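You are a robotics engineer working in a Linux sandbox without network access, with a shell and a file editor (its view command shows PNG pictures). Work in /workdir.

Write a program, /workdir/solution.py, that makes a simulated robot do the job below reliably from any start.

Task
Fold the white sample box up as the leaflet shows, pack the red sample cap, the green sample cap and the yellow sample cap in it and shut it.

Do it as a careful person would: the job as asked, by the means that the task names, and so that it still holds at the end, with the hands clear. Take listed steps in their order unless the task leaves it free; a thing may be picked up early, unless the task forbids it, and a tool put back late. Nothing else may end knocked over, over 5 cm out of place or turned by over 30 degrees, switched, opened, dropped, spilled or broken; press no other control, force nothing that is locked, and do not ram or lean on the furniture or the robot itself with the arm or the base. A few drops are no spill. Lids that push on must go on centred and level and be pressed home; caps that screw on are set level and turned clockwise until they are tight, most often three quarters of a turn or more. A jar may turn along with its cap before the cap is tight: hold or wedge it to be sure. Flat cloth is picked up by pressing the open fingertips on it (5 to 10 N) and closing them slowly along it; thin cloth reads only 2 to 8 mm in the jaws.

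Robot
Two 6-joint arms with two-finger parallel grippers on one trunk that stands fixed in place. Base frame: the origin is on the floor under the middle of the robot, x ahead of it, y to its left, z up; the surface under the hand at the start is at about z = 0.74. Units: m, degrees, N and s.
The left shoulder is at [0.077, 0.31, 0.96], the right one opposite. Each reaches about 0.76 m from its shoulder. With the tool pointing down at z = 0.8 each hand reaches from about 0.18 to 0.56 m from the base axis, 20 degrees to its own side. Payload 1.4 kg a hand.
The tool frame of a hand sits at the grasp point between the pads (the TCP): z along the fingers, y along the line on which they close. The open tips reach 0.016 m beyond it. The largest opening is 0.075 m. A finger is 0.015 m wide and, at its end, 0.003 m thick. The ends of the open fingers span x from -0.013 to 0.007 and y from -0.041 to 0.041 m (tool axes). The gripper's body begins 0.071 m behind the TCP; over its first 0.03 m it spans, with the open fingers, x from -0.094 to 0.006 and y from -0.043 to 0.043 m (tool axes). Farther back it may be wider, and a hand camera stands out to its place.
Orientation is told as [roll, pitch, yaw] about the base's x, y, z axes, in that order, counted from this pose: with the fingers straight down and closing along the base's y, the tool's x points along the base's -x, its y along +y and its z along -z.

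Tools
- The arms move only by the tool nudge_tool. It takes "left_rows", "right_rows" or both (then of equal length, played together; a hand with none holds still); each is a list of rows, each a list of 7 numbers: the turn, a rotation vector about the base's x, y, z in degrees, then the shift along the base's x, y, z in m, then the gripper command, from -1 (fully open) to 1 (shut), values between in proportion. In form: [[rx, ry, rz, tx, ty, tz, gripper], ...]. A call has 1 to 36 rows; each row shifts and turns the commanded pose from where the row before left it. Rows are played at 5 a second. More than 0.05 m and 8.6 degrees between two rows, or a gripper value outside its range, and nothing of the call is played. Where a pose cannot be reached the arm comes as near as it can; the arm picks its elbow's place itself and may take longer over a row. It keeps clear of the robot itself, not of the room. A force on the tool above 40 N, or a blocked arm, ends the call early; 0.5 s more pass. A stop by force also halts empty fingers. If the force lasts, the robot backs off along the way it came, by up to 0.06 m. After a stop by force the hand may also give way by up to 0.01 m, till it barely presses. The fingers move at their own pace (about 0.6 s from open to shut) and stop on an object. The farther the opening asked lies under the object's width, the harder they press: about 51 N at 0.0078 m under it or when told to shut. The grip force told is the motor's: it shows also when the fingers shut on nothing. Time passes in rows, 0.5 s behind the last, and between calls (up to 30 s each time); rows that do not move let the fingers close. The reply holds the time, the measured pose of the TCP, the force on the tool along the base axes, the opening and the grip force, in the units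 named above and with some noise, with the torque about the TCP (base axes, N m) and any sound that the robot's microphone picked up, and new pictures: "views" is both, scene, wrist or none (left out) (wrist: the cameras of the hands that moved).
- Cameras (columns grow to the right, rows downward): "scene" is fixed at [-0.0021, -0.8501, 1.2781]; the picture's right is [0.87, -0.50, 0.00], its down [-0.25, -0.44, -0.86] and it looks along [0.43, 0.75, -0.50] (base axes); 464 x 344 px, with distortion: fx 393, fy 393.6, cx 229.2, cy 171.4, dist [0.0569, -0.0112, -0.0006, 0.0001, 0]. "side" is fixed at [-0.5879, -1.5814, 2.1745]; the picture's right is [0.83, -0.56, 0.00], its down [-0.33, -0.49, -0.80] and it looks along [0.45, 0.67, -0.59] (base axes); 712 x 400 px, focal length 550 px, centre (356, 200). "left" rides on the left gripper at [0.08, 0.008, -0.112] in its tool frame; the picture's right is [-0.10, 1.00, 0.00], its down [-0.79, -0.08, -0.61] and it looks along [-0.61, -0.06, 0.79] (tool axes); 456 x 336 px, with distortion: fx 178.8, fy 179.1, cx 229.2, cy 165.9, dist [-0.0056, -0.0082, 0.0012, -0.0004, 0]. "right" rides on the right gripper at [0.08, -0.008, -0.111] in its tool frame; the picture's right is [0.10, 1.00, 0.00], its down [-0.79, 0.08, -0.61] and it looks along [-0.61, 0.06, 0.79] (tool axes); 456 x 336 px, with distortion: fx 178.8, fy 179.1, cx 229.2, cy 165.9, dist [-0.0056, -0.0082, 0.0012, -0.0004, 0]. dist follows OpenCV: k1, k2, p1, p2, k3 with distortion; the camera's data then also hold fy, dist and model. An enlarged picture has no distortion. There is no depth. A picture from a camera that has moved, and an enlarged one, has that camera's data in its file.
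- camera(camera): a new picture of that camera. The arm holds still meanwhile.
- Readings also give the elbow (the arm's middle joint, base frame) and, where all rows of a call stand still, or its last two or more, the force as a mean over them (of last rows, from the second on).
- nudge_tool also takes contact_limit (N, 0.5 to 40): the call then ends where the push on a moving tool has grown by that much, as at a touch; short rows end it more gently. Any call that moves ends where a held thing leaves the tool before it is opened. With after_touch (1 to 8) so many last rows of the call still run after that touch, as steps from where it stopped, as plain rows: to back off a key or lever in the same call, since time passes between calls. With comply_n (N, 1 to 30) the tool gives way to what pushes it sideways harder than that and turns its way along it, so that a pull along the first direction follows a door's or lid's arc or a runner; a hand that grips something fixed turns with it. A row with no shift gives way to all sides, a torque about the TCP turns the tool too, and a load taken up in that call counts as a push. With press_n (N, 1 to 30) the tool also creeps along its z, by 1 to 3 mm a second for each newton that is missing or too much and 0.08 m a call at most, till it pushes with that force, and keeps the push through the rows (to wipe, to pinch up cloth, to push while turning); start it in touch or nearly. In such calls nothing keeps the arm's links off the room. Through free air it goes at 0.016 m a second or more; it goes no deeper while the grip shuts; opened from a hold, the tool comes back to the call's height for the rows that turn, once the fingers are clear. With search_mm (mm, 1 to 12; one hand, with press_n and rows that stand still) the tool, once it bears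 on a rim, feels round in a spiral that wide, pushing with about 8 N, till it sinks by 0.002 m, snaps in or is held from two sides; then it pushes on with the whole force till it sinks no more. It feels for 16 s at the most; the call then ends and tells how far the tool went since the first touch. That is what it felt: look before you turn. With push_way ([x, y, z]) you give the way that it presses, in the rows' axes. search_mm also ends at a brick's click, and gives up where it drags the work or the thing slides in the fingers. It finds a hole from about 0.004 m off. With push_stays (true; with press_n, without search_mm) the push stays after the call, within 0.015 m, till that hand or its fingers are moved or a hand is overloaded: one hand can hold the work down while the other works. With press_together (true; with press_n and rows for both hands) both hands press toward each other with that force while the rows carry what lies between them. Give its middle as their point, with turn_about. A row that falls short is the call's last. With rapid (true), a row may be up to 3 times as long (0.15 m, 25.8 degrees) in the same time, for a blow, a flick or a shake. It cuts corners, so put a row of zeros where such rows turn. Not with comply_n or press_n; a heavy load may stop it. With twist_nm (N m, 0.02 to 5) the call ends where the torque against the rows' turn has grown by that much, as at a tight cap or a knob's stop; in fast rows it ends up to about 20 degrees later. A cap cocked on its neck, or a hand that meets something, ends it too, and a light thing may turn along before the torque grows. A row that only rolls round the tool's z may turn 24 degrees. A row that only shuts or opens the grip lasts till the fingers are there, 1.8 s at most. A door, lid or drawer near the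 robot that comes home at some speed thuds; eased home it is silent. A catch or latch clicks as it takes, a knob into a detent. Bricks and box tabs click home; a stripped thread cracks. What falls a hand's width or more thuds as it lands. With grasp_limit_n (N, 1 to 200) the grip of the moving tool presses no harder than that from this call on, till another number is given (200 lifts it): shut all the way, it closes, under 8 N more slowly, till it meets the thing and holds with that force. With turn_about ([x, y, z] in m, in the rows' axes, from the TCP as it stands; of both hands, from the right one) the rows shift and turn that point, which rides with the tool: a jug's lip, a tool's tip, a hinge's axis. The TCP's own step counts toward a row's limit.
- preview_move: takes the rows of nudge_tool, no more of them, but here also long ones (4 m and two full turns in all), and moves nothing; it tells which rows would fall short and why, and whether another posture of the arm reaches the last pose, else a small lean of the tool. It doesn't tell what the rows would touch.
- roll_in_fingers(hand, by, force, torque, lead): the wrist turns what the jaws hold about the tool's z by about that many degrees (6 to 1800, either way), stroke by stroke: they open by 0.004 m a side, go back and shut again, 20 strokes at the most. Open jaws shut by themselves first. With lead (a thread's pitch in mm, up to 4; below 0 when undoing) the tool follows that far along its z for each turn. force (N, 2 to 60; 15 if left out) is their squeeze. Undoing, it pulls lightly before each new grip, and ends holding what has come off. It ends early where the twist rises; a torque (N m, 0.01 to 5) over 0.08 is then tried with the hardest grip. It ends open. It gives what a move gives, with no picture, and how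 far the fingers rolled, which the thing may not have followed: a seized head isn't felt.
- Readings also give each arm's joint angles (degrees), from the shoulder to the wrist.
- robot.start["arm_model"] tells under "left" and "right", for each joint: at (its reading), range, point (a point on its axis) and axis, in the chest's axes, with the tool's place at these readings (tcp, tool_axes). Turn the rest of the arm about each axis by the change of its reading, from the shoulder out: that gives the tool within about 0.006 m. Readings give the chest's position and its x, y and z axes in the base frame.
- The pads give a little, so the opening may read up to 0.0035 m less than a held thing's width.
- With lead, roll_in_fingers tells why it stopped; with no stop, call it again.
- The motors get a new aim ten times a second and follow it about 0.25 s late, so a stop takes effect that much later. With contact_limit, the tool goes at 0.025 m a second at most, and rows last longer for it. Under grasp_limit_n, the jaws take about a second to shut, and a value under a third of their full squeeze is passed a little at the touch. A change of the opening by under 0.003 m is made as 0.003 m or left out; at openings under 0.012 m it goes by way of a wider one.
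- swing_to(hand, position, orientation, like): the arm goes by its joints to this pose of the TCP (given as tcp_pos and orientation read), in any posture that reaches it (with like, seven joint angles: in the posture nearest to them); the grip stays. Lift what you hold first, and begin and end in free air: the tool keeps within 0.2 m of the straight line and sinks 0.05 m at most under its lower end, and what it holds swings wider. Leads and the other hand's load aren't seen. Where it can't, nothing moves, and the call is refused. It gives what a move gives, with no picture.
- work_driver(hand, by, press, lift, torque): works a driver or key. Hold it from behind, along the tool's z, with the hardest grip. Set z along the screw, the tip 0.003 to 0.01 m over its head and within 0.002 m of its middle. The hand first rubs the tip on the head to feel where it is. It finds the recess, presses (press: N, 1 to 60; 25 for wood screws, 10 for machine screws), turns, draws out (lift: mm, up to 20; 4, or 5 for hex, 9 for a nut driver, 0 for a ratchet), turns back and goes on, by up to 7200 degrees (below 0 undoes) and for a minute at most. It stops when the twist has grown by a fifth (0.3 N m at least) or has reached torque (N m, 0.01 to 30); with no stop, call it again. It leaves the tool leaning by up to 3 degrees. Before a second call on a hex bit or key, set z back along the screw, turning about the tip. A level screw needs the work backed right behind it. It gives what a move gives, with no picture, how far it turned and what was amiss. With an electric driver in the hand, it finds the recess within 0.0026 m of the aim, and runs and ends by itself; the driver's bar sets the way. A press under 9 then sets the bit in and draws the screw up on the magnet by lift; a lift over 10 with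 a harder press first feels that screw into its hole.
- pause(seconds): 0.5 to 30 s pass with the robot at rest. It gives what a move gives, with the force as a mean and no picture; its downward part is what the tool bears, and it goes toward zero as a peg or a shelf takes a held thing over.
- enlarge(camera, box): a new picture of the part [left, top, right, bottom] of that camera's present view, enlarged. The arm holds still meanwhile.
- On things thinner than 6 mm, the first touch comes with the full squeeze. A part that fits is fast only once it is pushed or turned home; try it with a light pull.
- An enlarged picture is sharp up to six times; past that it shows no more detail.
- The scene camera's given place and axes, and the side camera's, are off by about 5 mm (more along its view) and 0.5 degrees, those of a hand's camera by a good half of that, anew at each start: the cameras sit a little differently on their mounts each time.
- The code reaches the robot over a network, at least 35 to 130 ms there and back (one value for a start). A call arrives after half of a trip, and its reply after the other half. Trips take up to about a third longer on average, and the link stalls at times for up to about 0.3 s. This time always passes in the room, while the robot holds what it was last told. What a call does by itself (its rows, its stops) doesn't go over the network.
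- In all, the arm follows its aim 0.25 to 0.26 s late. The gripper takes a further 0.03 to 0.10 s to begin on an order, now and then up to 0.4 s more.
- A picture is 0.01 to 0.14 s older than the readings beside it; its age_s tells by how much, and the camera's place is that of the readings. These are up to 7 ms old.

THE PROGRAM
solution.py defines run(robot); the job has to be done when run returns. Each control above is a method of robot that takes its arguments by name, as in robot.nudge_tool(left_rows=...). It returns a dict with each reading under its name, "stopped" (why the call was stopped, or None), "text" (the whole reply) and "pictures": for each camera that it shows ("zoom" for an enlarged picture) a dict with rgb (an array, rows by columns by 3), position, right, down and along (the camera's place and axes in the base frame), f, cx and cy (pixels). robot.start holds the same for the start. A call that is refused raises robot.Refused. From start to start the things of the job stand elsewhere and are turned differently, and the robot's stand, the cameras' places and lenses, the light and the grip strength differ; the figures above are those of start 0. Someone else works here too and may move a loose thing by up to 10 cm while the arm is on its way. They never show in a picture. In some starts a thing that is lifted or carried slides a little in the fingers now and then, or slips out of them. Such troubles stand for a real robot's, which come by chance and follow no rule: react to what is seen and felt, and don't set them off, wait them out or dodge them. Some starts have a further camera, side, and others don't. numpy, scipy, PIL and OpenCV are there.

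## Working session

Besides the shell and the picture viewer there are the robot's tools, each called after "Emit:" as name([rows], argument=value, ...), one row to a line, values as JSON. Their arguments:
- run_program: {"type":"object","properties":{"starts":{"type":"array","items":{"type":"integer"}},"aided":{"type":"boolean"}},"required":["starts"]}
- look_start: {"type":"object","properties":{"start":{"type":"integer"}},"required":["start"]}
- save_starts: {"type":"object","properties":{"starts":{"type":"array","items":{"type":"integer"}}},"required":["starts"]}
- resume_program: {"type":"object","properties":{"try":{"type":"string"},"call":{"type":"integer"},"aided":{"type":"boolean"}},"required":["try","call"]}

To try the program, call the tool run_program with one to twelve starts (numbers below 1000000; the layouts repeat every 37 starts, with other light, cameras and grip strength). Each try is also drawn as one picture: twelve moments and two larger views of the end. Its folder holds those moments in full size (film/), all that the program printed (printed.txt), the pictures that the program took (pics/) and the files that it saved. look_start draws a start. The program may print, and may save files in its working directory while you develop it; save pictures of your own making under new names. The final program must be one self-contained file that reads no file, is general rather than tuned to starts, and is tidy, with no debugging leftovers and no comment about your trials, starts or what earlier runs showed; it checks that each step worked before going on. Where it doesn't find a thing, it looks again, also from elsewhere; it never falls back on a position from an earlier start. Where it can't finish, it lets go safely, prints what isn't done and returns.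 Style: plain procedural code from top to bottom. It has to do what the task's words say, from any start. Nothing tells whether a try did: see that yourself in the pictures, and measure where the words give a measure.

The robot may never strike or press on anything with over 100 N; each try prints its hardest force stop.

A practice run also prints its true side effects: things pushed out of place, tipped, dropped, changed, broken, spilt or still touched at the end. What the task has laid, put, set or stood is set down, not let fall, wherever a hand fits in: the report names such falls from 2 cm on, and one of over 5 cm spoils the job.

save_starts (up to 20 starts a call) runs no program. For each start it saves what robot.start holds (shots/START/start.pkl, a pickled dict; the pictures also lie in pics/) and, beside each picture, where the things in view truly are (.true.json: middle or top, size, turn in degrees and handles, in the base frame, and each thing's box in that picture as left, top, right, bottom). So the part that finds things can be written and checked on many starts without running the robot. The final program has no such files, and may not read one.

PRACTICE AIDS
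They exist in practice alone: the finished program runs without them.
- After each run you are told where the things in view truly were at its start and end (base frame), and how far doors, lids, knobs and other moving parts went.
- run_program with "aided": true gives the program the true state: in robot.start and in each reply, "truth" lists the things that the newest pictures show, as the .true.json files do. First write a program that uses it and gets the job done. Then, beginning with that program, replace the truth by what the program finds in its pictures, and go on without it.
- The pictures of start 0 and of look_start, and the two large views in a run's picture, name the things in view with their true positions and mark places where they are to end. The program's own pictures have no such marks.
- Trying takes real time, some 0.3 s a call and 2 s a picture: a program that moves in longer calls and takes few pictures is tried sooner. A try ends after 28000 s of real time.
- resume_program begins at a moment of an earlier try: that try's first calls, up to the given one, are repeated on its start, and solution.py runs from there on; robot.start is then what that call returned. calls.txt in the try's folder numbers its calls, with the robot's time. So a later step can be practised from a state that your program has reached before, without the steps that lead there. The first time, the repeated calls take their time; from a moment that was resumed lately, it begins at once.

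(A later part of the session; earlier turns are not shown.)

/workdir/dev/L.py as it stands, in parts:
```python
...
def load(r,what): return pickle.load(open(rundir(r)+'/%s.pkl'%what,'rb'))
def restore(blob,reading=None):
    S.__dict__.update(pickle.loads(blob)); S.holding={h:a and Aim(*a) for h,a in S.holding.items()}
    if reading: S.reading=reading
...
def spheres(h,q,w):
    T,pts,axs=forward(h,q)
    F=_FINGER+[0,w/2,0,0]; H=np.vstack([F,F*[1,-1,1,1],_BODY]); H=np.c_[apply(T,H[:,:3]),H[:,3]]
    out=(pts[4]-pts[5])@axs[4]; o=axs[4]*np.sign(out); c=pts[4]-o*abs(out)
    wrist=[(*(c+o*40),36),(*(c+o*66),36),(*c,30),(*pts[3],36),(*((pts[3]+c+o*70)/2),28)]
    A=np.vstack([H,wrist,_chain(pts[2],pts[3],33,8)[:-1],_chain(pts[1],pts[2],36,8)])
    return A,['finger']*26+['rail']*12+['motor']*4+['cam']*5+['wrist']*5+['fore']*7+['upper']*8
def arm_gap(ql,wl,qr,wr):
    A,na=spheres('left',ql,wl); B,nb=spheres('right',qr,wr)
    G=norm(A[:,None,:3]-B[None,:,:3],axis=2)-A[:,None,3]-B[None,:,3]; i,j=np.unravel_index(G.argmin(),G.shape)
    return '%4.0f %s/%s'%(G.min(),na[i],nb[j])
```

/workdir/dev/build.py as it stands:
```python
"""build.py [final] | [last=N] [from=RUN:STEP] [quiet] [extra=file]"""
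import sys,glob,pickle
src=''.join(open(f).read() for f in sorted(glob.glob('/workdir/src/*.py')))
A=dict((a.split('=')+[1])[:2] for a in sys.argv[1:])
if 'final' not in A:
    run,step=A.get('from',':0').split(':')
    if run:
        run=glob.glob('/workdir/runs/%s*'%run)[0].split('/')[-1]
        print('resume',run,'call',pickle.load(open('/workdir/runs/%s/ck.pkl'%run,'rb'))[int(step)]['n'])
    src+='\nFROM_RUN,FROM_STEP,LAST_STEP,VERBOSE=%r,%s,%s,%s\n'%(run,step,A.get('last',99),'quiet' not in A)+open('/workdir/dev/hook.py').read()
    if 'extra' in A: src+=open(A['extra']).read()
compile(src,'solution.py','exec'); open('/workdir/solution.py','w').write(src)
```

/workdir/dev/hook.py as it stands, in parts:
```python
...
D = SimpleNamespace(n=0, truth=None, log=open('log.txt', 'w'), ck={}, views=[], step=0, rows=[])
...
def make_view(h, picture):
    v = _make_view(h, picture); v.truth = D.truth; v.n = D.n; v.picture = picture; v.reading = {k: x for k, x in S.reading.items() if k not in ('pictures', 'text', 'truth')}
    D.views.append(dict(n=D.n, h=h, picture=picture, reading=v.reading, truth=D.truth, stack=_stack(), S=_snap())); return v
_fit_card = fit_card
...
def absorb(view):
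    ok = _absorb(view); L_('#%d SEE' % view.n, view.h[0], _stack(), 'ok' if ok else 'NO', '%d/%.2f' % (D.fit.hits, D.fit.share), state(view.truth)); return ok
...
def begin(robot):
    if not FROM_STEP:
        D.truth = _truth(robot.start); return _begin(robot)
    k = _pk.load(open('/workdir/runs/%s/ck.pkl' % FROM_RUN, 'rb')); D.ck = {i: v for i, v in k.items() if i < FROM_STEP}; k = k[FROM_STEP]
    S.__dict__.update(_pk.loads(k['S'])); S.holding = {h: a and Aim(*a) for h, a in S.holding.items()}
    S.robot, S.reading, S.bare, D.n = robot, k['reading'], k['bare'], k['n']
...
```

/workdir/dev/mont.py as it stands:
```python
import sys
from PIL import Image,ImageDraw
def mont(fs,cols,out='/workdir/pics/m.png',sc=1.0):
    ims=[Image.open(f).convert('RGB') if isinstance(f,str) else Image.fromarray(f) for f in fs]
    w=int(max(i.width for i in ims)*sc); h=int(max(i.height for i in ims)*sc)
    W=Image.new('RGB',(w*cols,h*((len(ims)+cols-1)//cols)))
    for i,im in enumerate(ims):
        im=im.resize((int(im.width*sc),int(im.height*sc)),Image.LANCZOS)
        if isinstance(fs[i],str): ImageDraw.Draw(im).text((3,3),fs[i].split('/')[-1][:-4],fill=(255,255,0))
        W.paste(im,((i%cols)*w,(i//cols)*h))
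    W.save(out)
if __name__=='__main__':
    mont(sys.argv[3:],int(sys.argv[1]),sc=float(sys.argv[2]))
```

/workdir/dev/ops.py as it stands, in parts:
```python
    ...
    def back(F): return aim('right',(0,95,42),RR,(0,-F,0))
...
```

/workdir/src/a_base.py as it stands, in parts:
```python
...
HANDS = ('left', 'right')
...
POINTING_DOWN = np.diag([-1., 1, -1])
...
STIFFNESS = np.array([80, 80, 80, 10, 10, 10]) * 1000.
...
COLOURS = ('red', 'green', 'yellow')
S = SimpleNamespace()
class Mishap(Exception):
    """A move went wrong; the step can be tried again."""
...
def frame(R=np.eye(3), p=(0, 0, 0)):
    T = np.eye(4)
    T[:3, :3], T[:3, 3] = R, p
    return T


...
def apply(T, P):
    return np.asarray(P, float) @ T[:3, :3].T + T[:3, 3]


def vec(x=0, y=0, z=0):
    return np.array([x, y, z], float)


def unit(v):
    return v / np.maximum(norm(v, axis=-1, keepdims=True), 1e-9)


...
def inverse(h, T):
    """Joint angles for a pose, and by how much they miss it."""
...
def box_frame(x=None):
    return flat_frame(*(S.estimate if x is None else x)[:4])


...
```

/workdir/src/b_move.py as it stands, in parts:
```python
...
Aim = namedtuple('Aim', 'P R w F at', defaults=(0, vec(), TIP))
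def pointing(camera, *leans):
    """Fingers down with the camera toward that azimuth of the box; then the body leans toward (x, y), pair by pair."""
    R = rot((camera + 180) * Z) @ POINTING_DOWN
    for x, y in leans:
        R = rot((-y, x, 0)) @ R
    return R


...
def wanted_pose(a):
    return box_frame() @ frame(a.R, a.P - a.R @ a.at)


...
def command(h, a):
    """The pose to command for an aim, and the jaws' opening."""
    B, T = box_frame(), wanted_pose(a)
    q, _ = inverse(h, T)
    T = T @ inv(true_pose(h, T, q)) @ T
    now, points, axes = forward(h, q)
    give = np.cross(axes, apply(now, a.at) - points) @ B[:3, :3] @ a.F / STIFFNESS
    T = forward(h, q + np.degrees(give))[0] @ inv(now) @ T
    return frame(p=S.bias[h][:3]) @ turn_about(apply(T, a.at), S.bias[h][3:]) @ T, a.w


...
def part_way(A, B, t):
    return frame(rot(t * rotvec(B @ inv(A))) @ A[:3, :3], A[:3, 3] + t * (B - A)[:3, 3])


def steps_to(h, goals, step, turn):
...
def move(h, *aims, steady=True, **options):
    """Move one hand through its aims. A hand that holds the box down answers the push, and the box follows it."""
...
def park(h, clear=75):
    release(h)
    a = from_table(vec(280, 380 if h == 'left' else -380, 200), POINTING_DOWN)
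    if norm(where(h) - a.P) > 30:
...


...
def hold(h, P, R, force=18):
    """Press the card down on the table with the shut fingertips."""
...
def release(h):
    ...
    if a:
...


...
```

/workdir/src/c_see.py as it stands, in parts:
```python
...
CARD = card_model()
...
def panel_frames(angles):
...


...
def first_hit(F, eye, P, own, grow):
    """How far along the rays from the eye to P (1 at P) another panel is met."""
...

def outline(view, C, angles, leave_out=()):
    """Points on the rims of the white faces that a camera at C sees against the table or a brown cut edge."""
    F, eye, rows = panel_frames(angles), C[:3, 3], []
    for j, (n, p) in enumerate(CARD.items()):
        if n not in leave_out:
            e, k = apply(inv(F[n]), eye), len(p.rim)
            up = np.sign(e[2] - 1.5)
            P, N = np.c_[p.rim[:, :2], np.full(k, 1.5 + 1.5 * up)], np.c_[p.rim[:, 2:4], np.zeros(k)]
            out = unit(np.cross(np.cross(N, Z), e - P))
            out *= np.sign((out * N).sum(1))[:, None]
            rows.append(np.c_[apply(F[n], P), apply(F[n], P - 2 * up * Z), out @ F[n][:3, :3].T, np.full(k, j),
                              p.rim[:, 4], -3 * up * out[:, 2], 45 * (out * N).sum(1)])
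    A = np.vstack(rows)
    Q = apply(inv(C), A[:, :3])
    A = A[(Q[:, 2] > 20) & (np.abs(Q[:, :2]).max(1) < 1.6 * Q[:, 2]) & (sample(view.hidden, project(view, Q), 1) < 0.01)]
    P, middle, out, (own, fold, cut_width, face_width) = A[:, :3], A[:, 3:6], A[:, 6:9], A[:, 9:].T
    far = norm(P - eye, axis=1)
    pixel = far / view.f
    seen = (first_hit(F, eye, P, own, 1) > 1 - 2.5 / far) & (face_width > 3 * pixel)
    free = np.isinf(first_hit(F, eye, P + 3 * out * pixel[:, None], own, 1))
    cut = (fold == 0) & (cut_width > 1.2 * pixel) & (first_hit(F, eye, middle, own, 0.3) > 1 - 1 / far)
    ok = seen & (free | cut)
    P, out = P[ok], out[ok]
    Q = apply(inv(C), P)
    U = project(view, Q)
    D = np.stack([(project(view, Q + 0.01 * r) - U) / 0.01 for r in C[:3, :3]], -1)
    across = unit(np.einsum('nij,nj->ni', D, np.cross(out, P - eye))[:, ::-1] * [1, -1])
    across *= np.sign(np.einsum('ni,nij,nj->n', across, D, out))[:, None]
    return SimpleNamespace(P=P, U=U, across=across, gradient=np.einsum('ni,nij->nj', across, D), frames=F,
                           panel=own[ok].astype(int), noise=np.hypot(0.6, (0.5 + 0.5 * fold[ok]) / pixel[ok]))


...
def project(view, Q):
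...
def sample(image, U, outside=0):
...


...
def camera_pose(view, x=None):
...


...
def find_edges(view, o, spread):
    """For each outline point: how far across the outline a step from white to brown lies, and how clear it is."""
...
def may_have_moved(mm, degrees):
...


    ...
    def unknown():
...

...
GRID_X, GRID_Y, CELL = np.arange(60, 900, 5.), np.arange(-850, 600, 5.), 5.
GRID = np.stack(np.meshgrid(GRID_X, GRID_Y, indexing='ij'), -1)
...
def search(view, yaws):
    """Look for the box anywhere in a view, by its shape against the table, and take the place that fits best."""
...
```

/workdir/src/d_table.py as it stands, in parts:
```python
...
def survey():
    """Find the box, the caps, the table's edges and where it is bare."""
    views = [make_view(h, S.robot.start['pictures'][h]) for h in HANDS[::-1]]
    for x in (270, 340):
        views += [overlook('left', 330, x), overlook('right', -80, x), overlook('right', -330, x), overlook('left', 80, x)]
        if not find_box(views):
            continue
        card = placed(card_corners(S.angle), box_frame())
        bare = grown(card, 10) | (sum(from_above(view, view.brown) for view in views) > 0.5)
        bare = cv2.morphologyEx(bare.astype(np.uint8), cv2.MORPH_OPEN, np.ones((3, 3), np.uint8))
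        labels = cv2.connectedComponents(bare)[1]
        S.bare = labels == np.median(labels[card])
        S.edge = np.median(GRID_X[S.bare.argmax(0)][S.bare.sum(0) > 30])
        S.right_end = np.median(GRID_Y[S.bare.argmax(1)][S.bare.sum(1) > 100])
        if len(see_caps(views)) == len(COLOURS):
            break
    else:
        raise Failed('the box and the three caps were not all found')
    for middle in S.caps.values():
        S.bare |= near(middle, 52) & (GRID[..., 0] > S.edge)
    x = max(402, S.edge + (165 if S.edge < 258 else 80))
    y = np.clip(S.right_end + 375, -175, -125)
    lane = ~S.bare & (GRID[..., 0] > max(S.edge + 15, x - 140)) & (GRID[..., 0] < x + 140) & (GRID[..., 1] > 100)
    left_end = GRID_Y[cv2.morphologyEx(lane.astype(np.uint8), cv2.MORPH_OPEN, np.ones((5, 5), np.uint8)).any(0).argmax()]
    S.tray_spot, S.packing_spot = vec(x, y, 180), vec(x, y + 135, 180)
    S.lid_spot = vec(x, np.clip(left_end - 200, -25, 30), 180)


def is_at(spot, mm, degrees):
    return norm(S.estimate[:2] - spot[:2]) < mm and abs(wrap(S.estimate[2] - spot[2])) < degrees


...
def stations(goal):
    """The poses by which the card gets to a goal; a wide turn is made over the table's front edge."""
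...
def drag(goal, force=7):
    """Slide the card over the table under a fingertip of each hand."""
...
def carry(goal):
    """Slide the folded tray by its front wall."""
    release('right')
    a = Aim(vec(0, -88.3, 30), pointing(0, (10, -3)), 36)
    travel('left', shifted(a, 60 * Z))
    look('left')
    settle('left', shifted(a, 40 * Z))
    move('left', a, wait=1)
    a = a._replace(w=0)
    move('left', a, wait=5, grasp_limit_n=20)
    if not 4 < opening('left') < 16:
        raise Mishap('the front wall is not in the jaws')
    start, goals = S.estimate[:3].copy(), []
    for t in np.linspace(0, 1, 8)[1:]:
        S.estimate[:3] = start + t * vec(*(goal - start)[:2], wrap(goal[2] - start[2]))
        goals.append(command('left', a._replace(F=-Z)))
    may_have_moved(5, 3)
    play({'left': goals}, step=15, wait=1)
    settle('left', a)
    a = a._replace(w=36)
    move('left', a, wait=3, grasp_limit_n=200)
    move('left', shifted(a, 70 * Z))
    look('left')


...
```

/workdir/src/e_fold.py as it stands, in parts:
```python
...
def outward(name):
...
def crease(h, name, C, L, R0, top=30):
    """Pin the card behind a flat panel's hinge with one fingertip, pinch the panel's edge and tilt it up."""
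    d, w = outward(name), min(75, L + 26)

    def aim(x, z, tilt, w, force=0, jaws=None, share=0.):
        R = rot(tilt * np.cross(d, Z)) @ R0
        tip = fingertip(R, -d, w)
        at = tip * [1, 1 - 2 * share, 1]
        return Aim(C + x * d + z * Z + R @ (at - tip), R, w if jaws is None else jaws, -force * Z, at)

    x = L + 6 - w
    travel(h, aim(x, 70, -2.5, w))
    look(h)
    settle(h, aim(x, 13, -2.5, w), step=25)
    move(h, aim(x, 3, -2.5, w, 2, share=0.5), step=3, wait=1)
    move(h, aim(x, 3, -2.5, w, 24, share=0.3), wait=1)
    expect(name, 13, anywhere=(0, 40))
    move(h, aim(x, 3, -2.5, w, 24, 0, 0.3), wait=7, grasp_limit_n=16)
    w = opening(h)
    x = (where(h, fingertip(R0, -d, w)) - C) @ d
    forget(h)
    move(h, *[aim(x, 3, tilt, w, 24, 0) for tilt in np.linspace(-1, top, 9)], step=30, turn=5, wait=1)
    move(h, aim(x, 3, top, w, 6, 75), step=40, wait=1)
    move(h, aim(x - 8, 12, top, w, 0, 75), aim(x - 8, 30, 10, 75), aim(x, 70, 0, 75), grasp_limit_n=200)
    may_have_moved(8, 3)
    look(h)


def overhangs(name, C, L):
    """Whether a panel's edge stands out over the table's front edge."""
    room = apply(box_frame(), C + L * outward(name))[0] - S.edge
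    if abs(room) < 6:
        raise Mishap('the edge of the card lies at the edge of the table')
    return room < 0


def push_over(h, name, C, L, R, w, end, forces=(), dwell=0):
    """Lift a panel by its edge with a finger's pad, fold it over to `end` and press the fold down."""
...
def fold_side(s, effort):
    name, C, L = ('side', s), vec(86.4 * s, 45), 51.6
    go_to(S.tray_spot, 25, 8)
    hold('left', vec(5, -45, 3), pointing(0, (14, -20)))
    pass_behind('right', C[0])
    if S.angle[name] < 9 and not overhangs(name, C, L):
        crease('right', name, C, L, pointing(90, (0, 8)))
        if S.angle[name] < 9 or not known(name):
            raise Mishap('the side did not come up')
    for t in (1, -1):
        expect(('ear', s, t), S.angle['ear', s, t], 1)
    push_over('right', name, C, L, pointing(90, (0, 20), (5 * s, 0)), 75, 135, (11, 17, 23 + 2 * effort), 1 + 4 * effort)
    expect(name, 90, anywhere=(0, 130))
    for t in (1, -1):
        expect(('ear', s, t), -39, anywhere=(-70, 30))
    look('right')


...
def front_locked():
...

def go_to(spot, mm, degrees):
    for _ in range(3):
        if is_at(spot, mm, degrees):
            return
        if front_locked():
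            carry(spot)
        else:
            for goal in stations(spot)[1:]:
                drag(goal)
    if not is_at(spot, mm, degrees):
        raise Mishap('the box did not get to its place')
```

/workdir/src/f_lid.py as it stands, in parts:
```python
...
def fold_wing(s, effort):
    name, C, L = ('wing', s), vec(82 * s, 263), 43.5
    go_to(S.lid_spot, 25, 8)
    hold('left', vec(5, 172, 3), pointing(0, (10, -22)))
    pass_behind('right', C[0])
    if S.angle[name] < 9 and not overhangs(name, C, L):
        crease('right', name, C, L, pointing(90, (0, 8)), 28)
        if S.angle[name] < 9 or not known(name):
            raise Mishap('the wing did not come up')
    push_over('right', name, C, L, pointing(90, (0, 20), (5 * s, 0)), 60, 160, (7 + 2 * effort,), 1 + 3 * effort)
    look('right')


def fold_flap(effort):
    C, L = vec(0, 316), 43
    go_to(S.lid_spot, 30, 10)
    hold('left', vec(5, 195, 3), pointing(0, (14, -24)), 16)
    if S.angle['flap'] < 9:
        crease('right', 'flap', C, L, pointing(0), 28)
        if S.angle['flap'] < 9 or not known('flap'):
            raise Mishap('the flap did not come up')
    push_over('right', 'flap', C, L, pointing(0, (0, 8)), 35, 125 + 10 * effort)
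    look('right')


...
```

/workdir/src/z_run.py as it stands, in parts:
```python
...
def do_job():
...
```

```bash
cd /workdir; cat > dev/dry.py <<'EOF'
"""dry.py [edge ...] [only=regex]: gaps and joint margins of every op, without the simulator"""
exec(open('/workdir/dev/L.py').read())
import traceback,re,collections
WANT={}; REC=collections.OrderedDict(); NOW={}; WIDTH={}
_command=command
def command(h,a):
    T,w=_command(h,a); WANT[T.tobytes()]=wanted_pose(a); return T,w
def stack(): return '/'.join(f.name for f in traceback.extract_stack()[1:] if f.name in globals() and f.name not in('stack','play','move','settle','trace','achieve','do_job','note'))
def read_pose(h): return NOW[h]
def read_joints(h): return inverse(h,NOW[h])[0]
def opening(h):
    s=stack(); w=S.sent[h][1]
    return w if w>0 else 62 if 'crease' in s and not S.holding[h] else 9 if 'carry' in s else 57 if 'move_cap' in s else 3 if 'lift_lid' in s else 0
def slab(A): return (norm(np.maximum(np.maximum([-999,-420,790]-A[:,:3],A[:,:3]-[150,420,860]),0),axis=1)-A[:,3]).min()
def note(key,v,txt=''):
    d=REC.setdefault((TAG[0],stack()),{})
    if key not in d or v<d[key][0]: d[key]=(v,txt)
def play(goals,step=20,turn=8,wait=0,**o):
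    C={h:steps_to(h,G,30,12) for h,G in goals.items()}; sent=dict(S.sent); Wp={}
    for h,G in goals.items():
        out=[]; last=NOW[h]; lc=sent[h][0]
        for T,w in G:
            S.sent[h]=lc,w; n=len(steps_to(h,[(T,w)],30,12)); Wn=WANT.get(T.tobytes(),T); out+=[part_way(last,Wn,i/n) for i in range(1,n+1)]; last=Wn; lc=T
        Wp[h]=out
    S.sent=sent
    for i in range(max(map(len,C.values()))):
        for h in C: j=min(i,len(C[h])-1); S.sent[h]=C[h][j]; NOW[h]=Wp[h][j]
        if not re.search(ONLY,TAG[0]): continue
        Q={}
        for kind,T in(('c',{h:S.sent[h][0] for h in HANDS}),('m',NOW)):
            q={h:inverse(h,T[h]) for h in HANDS}; w={h:max(S.sent[h][1],0) for h in HANDS}
            g=arm_gap(q['left'][0],w['left'],q['right'][0],w['right']).split(); note('gap'+kind,float(g[0]),g[1])
            for h in C:
                m=np.abs(q[h][0][:,None]-S.arm[h].range).min(1); m[2]-=15
                note('lim'+kind,m.min()-q[h][1],'%s%d'%(h[0],m.argmin())); A=spheres(h,q[h][0],w[h])[0]; note('slab'+kind,slab(A[:52]))
                U=A[-8:]; H=A[:52]; note('own',(norm(H[:,None,:3]-U[None,:,:3],axis=2)-H[:,None,3]-U[None,:,3]).min())
                if kind=='c': note('off',150-norm((S.sent[h][0]-NOW[h])[:3,3]))
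def call(name,**k): return {}
def look(h): S.unknown.clear()
def take_view(h): pass
def see_caps(v): return COLOURS
def take_stock(h): return False
TAG=['']; A=[a for a in sys.argv[1:] if '=' not in a]; ONLY=dict(a.split('=') for a in sys.argv[1:] if '=' in a).get('only','')
def achieve(what,done,action,*a,tries=0):
    TAG[0]='%s%s'%(action.__name__,a)
    if action.__name__!='<lambda>' or not done(): action(*a,0)
    S.unknown.clear()
    if action.__name__=='roll_front': S.angle.update(front=90,top=81,inner=98)
def clear_caps(): pass
for edge in [int(a) for a in A] or [190,290,340]:
    z=pickle.load(open('shots/2/start.pkl','rb')); NOW.update({h:np.eye(4) for h in HANDS}); begin(types.SimpleNamespace(start=z)); REC.clear()
    for h,y in(('left',330),('right',-330)): NOW[h]=frame(POINTING_DOWN,(270,y,960)); S.sent[h]=NOW[h],75
    def survey():
        S.edge,S.right_end=edge-8,-600; S.bare=GRID[...,0]>edge; choose_spots(int(os.environ.get('YT',300))); S.estimate[:3]=S.tray_spot+[float(v) for v in os.environ.get('D','0,0,0').split(',')]
        S.caps=dict(zip(COLOURS,np.array([(300.,200),(450,130),(560,150)])))
    do_job(); print('edge',edge,S.tray_spot,S.lid_spot)
    for (t,s),d in REC.items():
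        bad=['%s=%.0f %s'%(k,*v) for k,v in d.items() if v[0]<dict(gapc=20,gapm=15,limc=5,limm=5,slabc=25,slabm=20,own=12,off=25)[k]]
        if bad: print('  ',t,s.split('/',1)[-1],' '.join(bad))
EOF
python3 - <<'EOF'
s=open('/workdir/src/d_table.py').read()
a=s.index("    x = max(402"); b=s.index("def is_at")
s=s[:a]+'''    things = ~S.bare & (np.abs(GRID[..., 0] - S.edge - 160) < 145) & (GRID[..., 1] > 100)
    things = cv2.morphologyEx(things.astype(np.uint8), cv2.MORPH_OPEN, np.ones((5, 5), np.uint8))
    choose_spots(GRID_Y[things.any(0).argmax()])


def choose_spots(left_end):
    """Where the box is worked on. The near side lies either well on the table or well over its edge."""
    x = max(402, S.edge + (165 if S.edge < 258 else 80))
    y = np.clip(S.right_end + 375, -175, -125)
    S.tray_spot, S.packing_spot = vec(x, y, 180), vec(x, y + 135, 180)
    S.lid_spot = vec(x, np.clip(left_end - 200, -25, 30), 180)


'''+s[b:]
open('/workdir/src/d_table.py','w').write(s)
s=open('/workdir/src/e_fold.py').read()
s=s.replace("""    hold('left', vec(5, -45, 3), pointing(0, (14, -20)))
    pass_behind""","""    hold('left', vec(0 if s > 0 else 35, -50, 3), pointing(0, (14, -20)))
    pass_behind""")
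s=s.replace("""        hold('left', vec(5, -45, 3), pointing(0, (14, -20)))
        return""","""        hold('left', vec(35, -50, 3), pointing(0, (14, -20)))
        return""")
open('/workdir/src/e_fold.py','w').write(s)
EOF
time python3 dev/dry.py 190
```

```text
edge 190 [ 402. -175.  180.] [402.  30. 180.]
   fold_side(1,) crease gapm=0 rail/finger
   fold_side(-1,) crease off=9  gapm=6 rail/rail
   pack('red',) move_cap slabc=17  slabm=17 
   fold_wing(1,) crease/travel gapm=6 wrist/finger
   fold_wing(1,) crease gapm=-1 rail/finger
   fold_wing(-1,) crease/travel gapm=6 wrist/rail
   fold_wing(-1,) crease gapc=14 wrist/finger off=16  gapm=1 rail/rail
   fold_wing(-1,) push_over/travel gapm=8 wrist/rail
   fold_flap() hold/release gapc=17 wrist/finger
   fold_flap() hold/travel gapc=4 rail/finger gapm=4 rail/finger
   fold_flap() hold gapc=1 wrist/finger gapm=1 wrist/finger
   fold_flap() crease/travel gapm=-1 wrist/finger
   fold_flap() crease gapm=2 wrist/motor
real	0m7.815s
user	0m7.961s
sys	0m0.044s
```

```bash
cd /workdir; python3 - <<'EOF'
s=open('/workdir/src/e_fold.py').read()
s=s.replace("hold('left', vec(0 if s > 0 else 35, -50, 3), pointing(0, (14, -20)))","hold('left', vec(0 if s > 0 else 35, -52, 3), pointing(0, (12, -28)))")
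s=s.replace("hold('left', vec(35, -50, 3), pointing(0, (14, -20)))","hold('left', vec(35, -52, 3), pointing(0, (12, -28)))")
s=s.replace("vec(86.4 * s, 45), 51.6","vec(86.4 * s, 50), 51.6").replace("pointing(90, (0, 8)))","pointing(90, (0, 10)))")
open('/workdir/src/e_fold.py','w').write(s)
s=open('/workdir/src/f_lid.py').read()
s=s.replace("vec(82 * s, 263), 43.5","vec(82 * s, 276), 43.5").replace("hold('left', vec(5, 172, 3), pointing(0, (10, -22)))","hold('left', vec(0 if s > 0 else 30, 174, 3), pointing(0, (12, -30)))")
s=s.replace("pointing(90, (0, 8)), 28)","pointing(90, (0, 10)), 28)")
s=s.replace("""    hold('left', vec(5, 195, 3), pointing(0, (14, -24)), 16)
""","""    move('right', Aim(vec(0, 340, 110), pointing(60, (0, 15)), 75), step=35)
    hold('left', vec(5, 188, 3), pointing(0, (12, -34)), 16)
""")
open('/workdir/src/f_lid.py','w').write(s)
EOF
python3 dev/dry.py 190 290 340; YT=175 python3 dev/dry.py 240 290 only='wing|flap|lid'
```

```text
edge 190 [ 402. -175.  180.] [402.  30. 180.]
   fold_side(-1,) crease off=7 
   fold_ear(-1, 1) travel limc=5 r3 limm=5 r3
   pack('red',) move_cap slabc=17  slabm=17 
   fold_wing(-1,) crease off=15 
edge 240 [ 402. -175.  180.] [402. -25. 180.]
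   fold_wing(1,) hold/travel gapc=-12 rail/rail gapm=-12 rail/rail
   fold_wing(1,) hold gapc=-4 wrist/rail gapm=-4 rail/finger
   fold_wing(1,) pass_behind gapm=7 wrist/rail
   fold_wing(-1,) crease off=14 
   shut_lid() steady_tray/travel limc=2 l5 limm=2 l5
   shut_lid() steady_tray limc=2 l5 limm=2 l5
   shut_lid() swing_lid/travel limc=2 r3 limm=2 r3
   shut_lid() tuck limc=3 l5 limm=3 l5Traceback (most recent call last):
  File "/workdir/dev/dry.py", line 56, in <module>
    do_job(); print('edge',edge,S.tray_spot,S.lid_spot)
    ~~~~~~^^
  File "<string>", line 1657, in do_job
  File "/workdir/dev/dry.py", line 46, in achieve
    if action.__name__!='<lambda>' or not done(): action(*a,0)
                                                  ~~~~~~^^^^^^
  File "<string>", line 1461, in fold_wing
  File "<string>", line 1216, in overhangs
Mishap: the edge of the card lies at the edge of the table
Traceback (most recent call last):
  File "/workdir/dev/dry.py", line 56, in <module>
    do_job(); print('edge',edge,S.tray_spot,S.lid_spot)
    ~~~~~~^^
  File "<string>", line 1657, in do_job
  File "/workdir/dev/dry.py", line 46, in achieve
    if action.__name__!='<lambda>' or not done(): action(*a,0)
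                                                  ~~~~~~^^^^^^
  File "<string>", line 1461, in fold_wing
  File "<string>", line 1216, in overhangs
Mishap: the edge of the card lies at the edge of the table
```

```bash
cd /workdir; python3 - <<'EOF'
def sub(f,*pairs):
    s=open('/workdir/src/'+f).read()
    for a,b in zip(pairs[::2],pairs[1::2]):
        assert a in s,(f,a); s=s.replace(a,b)
    open('/workdir/src/'+f,'w').write(s)
sub('b_move.py',"""    give = np.cross(axes, apply(now, a.at) - points) @ B[:3, :3] @ a.F / STIFFNESS
""","""    J = np.cross(axes, apply(now, a.at) - points)
    give = J @ B[:3, :3] @ a.F / STIFFNESS
    give *= min(1, 138 / max(norm(give @ J), 1))
""")
sub('d_table.py',"x = max(402, S.edge + (165 if S.edge < 258 else 80))","x = max(402, S.edge + 168) if S.edge < 258 else max(385, S.edge + 78)",
"np.clip(left_end - 200, -25, 30)","np.clip(left_end - 190, -15, 30)",
"""    release('right')
    a = Aim(vec(0, -88.3, 30)""","""    park('right')
    a = Aim(vec(0, -88.3, 30)""")
sub('f_lid.py',"""    release('right')
    move_cap""","""    park('right')
    move_cap""",
"""    go_to(S.lid_spot, 25, 8)
""","""    go_to(S.lid_spot, 25, 8, lambda: can_be_lifted(name, C, L))
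""")
sub('e_fold.py',"""    go_to(S.tray_spot, 25, 8)
""","""    go_to(S.tray_spot, 25, 8, lambda: can_be_lifted(name, C, L))
""",'''def overhangs(name, C, L):
    """Whether a panel's edge stands out over the table's front edge."""
    room = apply(box_frame(), C + L * outward(name))[0] - S.edge
    if abs(room) < 6:
        raise Mishap('the edge of the card lies at the edge of the table')
    return room < 0
''','''def overhangs(name, C, L):
    return apply(box_frame(), C + L * outward(name))[0] < S.edge


def can_be_lifted(name, C, L):
    """A panel's edge has to stand well out over the table's, or lie well on the table and clear of the robot."""
    x = apply(box_frame(), C + L * outward(name))[0]
    return x < S.edge - 6 or x > max(S.edge + 16, 252) or S.angle[name] > 25
''','''def go_to(spot, mm, degrees):
    for _ in range(3):
        if is_at(spot, mm, degrees):
            return
        if front_locked():
            carry(spot)
        else:
            for goal in stations(spot)[1:]:
                drag(goal)
    if not is_at(spot, mm, degrees):
        raise Mishap('the box did not get to its place')
''','''def go_to(spot, mm, degrees, suits=lambda: True):
    for moves_left in (3, 2, 1, 0):
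        if is_at(spot, mm, degrees) and suits():
            return
        if moves_left and front_locked():
            carry(spot)
        elif moves_left:
            for goal in stations(spot)[1:]:
                drag(goal)
    raise Mishap('the box did not get to its place')
''')
EOF
cat > dev/sub.py <<'EOF'
def sub(f,*pairs):
    s=open('/workdir/src/'+f).read()
    for a,b in zip(pairs[::2],pairs[1::2]):
        assert a in s,(f,a); s=s.replace(a,b)
    open('/workdir/src/'+f,'w').write(s)
EOF
python3 dev/dry.py 290 340; YT=175 python3 dev/dry.py 240 290 only='wing|flap|lid'; python3 dev/build.py last=13 quiet
```

```text
edge 290 [ 385. -175.  180.] [385.  30. 180.]
   fold_side(-1,) crease off=20 
   fold_ear(1, 1) fold_ear limc=4 r2 slabc=21  limm=4 r2
   pack('red',) move_cap slabc=19  slabm=19 
   fold_wing(-1,) crease off=20 
edge 340 [ 410. -175.  180.] [410.  30. 180.]
   fold_side(-1,) crease off=20 
   fold_ear(-1, 1) travel limc=-38 r2 limm=-38 r2
   fold_ear(-1, 1) fold_ear limc=3 r2 limm=3 r2
   roll_front() roll_front limc=2 l2 limm=2 l2
   pack('red',) move_cap slabc=16  slabm=16 
   fold_wing(-1,) crease off=20 
edge 240 [ 402. -175.  180.] [402. -15. 180.]
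   fold_wing(-1,) crease off=20 
edge 290 [ 385. -175.  180.] [385. -15. 180.]
   fold_wing(-1,) crease off=20 
```

Emit:
run_program(starts=[2], aided=true)

```text
start 2: the program ran to its end; ended at 333 s after 202 calls; force stops 0; side effects: none; picture: runs/075_start2/film.png
truly, at the start (base frame, m): white sample box middle [0.409, -0.18, 0.741], turned 172.0 degrees; red sample cap middle [0.278, 0.177, 0.753], turned 145.0 degrees; white sample box inside top [0.409, -0.182, 0.743], turned 172.0 degrees; green sample cap middle [0.496, 0.147, 0.753], turned 28.0 degrees; yellow sample cap middle [0.381, 0.129, 0.753], turned 1.0 degrees; white sample box right side middle [0.298, -0.164, 0.741], turned to 0.0 degrees (shut 90.0, open 0.0); white sample box right front ear middle [0.315, -0.048, 0.741], turned to -0.0 degrees (shut 90.0, open 0.0); white sample box front wall middle [0.426, -0.064, 0.741], turned to -0.0 degrees (shut 90.0, open 0.0); white sample box right back ear middle [0.282, -0.28, 0.741], turned to 0.0 degrees (shut 90.0, open 0.0); purple paste jar middle [0.235, 0.345, 0.759], turned -90.0 degrees; white sample box inner wall middle [0.434, -0.007, 0.741], turned to 0.0 degrees (shut 90.0, open 0.0); white sample box wall top middle [0.43, -0.035, 0.741], turned to -0.0 degrees (shut 90.0, open 0.0); white sample box back wall middle [0.393, -0.296, 0.741], turned to -0.0 degrees (shut 90.0, open 0.0); white sample box left side middle [0.52, -0.196, 0.741], turned to 0.0 degrees (shut 90.0, open 0.0); teal box middle [0.42, 0.43, 0.767], turned -90.0 degrees; white sample box left front ear middle [0.537, -0.08, 0.741], turned to -0.0 degrees (shut 90.0, open 0.0)
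truly, at the end (base frame, m): white sample box middle [0.404, -0.175, 0.742], turned 179.0 degrees; red sample cap middle [0.278, 0.177, 0.753], turned 145.0 degrees; white sample box inside top [0.404, -0.176, 0.743], turned 179.0 degrees; green sample cap middle [0.496, 0.147, 0.753], turned 28.0 degrees; yellow sample cap middle [0.381, 0.129, 0.753], turned 1.0 degrees; white sample box right back ear middle [0.34, -0.255, 0.77], turned to 103.5 degrees (shut 90.0, open 0.0); white sample box right side middle [0.314, -0.173, 0.767], turned to 82.3 degrees (shut 90.0, open 0.0); white sample box back wall middle [0.402, -0.292, 0.742], turned to -0.0 degrees (shut 90.0, open 0.0); white sample box right front ear middle [0.298, -0.061, 0.764], turned to -37.0 degrees (shut 90.0, open 0.0); white sample box front wall middle [0.406, -0.057, 0.742], turned to 0.0 degrees (shut 90.0, open 0.0); white sample box left back ear middle [0.463, -0.266, 0.77], turned to 86.6 degrees (shut 90.0, open 0.0); white sample box wall top middle [0.406, -0.028, 0.742], turned to -0.0 degrees (shut 90.0, open 0.0); white sample box inner wall middle [0.407, 0.0, 0.742], turned to 0.0 degrees (shut 90.0, open 0.0); white sample box lid middle [0.4, -0.404, 0.741], turned to 0.0 degrees (shut 90.0, open 0.0); white sample box left side middle [0.493, -0.176, 0.767], turned to 83.2 degrees (shut 90.0, open 0.0); white sample box right lid wing middle [0.298, -0.405, 0.742], turned to 0.0 degrees (shut 90.0, open 0.0)
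truly, parts that move: white sample box right side turns from 90 (shut) to 0 (open) degrees: 0 at the start, 0 to 160.2 on the way, 82.3 at the end; white sample box right front ear turns from 90 (shut) to 0 (open) degrees: -0 at the start, -75.5 to -0 on the way, -37 at the end; white sample box front wall turns from 90 (shut) to 0 (open) degrees: -0 at the start, -0 to 0.1 on the way, 0 at the end; white sample box right back ear turns from 90 (shut) to 0 (open) degrees: 0 at the start, -75.5 to 172 on the way, 103.5 at the end; white sample box inner wall turns from 90 (shut) to 0 (open) degrees: 0 at the start, 0 to 0 on the way, 0 at the end; white sample box wall top turns from 90 (shut) to 0 (open) degrees: -0 at the start, -0 to -0 on the way, -0 at the end; white sample box back wall turns from 90 (shut) to 0 (open) degrees: -0 at the start, -0 to 0.1 on the way, -0 at the end; white sample box left side turns from 90 (shut) to 0 (open) degrees: 0 at the start, 0 to 160.8 on the way, 83.2 at the end
edge 180 right -550 [ 402. -175.  180.] [402.  30. 180.] box 410,-181,172 (409,-180,172) {'red': [280.0, 176.0], 'green': [502.0, 149.0], 'yellow': [387.0, 131.0]}
Trouble before a side is up: the right hand is held up
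3@24 a side is up x2: box 406,-174,180 (407,-172,180) rs=86 rfe=-37 rbe=-36
#93 STOP fold_side/crease stopped in row 10 (right hand): the arm was blocked (hand on something outside); the comma
Trouble before a side is up: stopped in row 10 (right hand): the arm was blocked (hand on something outside); the commanded pose is now the measured one
4@78 a side is up x2: box 405,-176,179 (404,-175,179) rs=87 ls=95 rfe=-37 rbe=-37 lfe=-43 lbe=-43
6@146 a back ear is in x4: box 403,-176,179 (404,-175,179) rs=83 ls=84 rfe=-36 rbe=90?(104) lfe=-44 lbe=88
The job is not finished: could not see to it that a back ear is in
calls 202 clock 332.6
```

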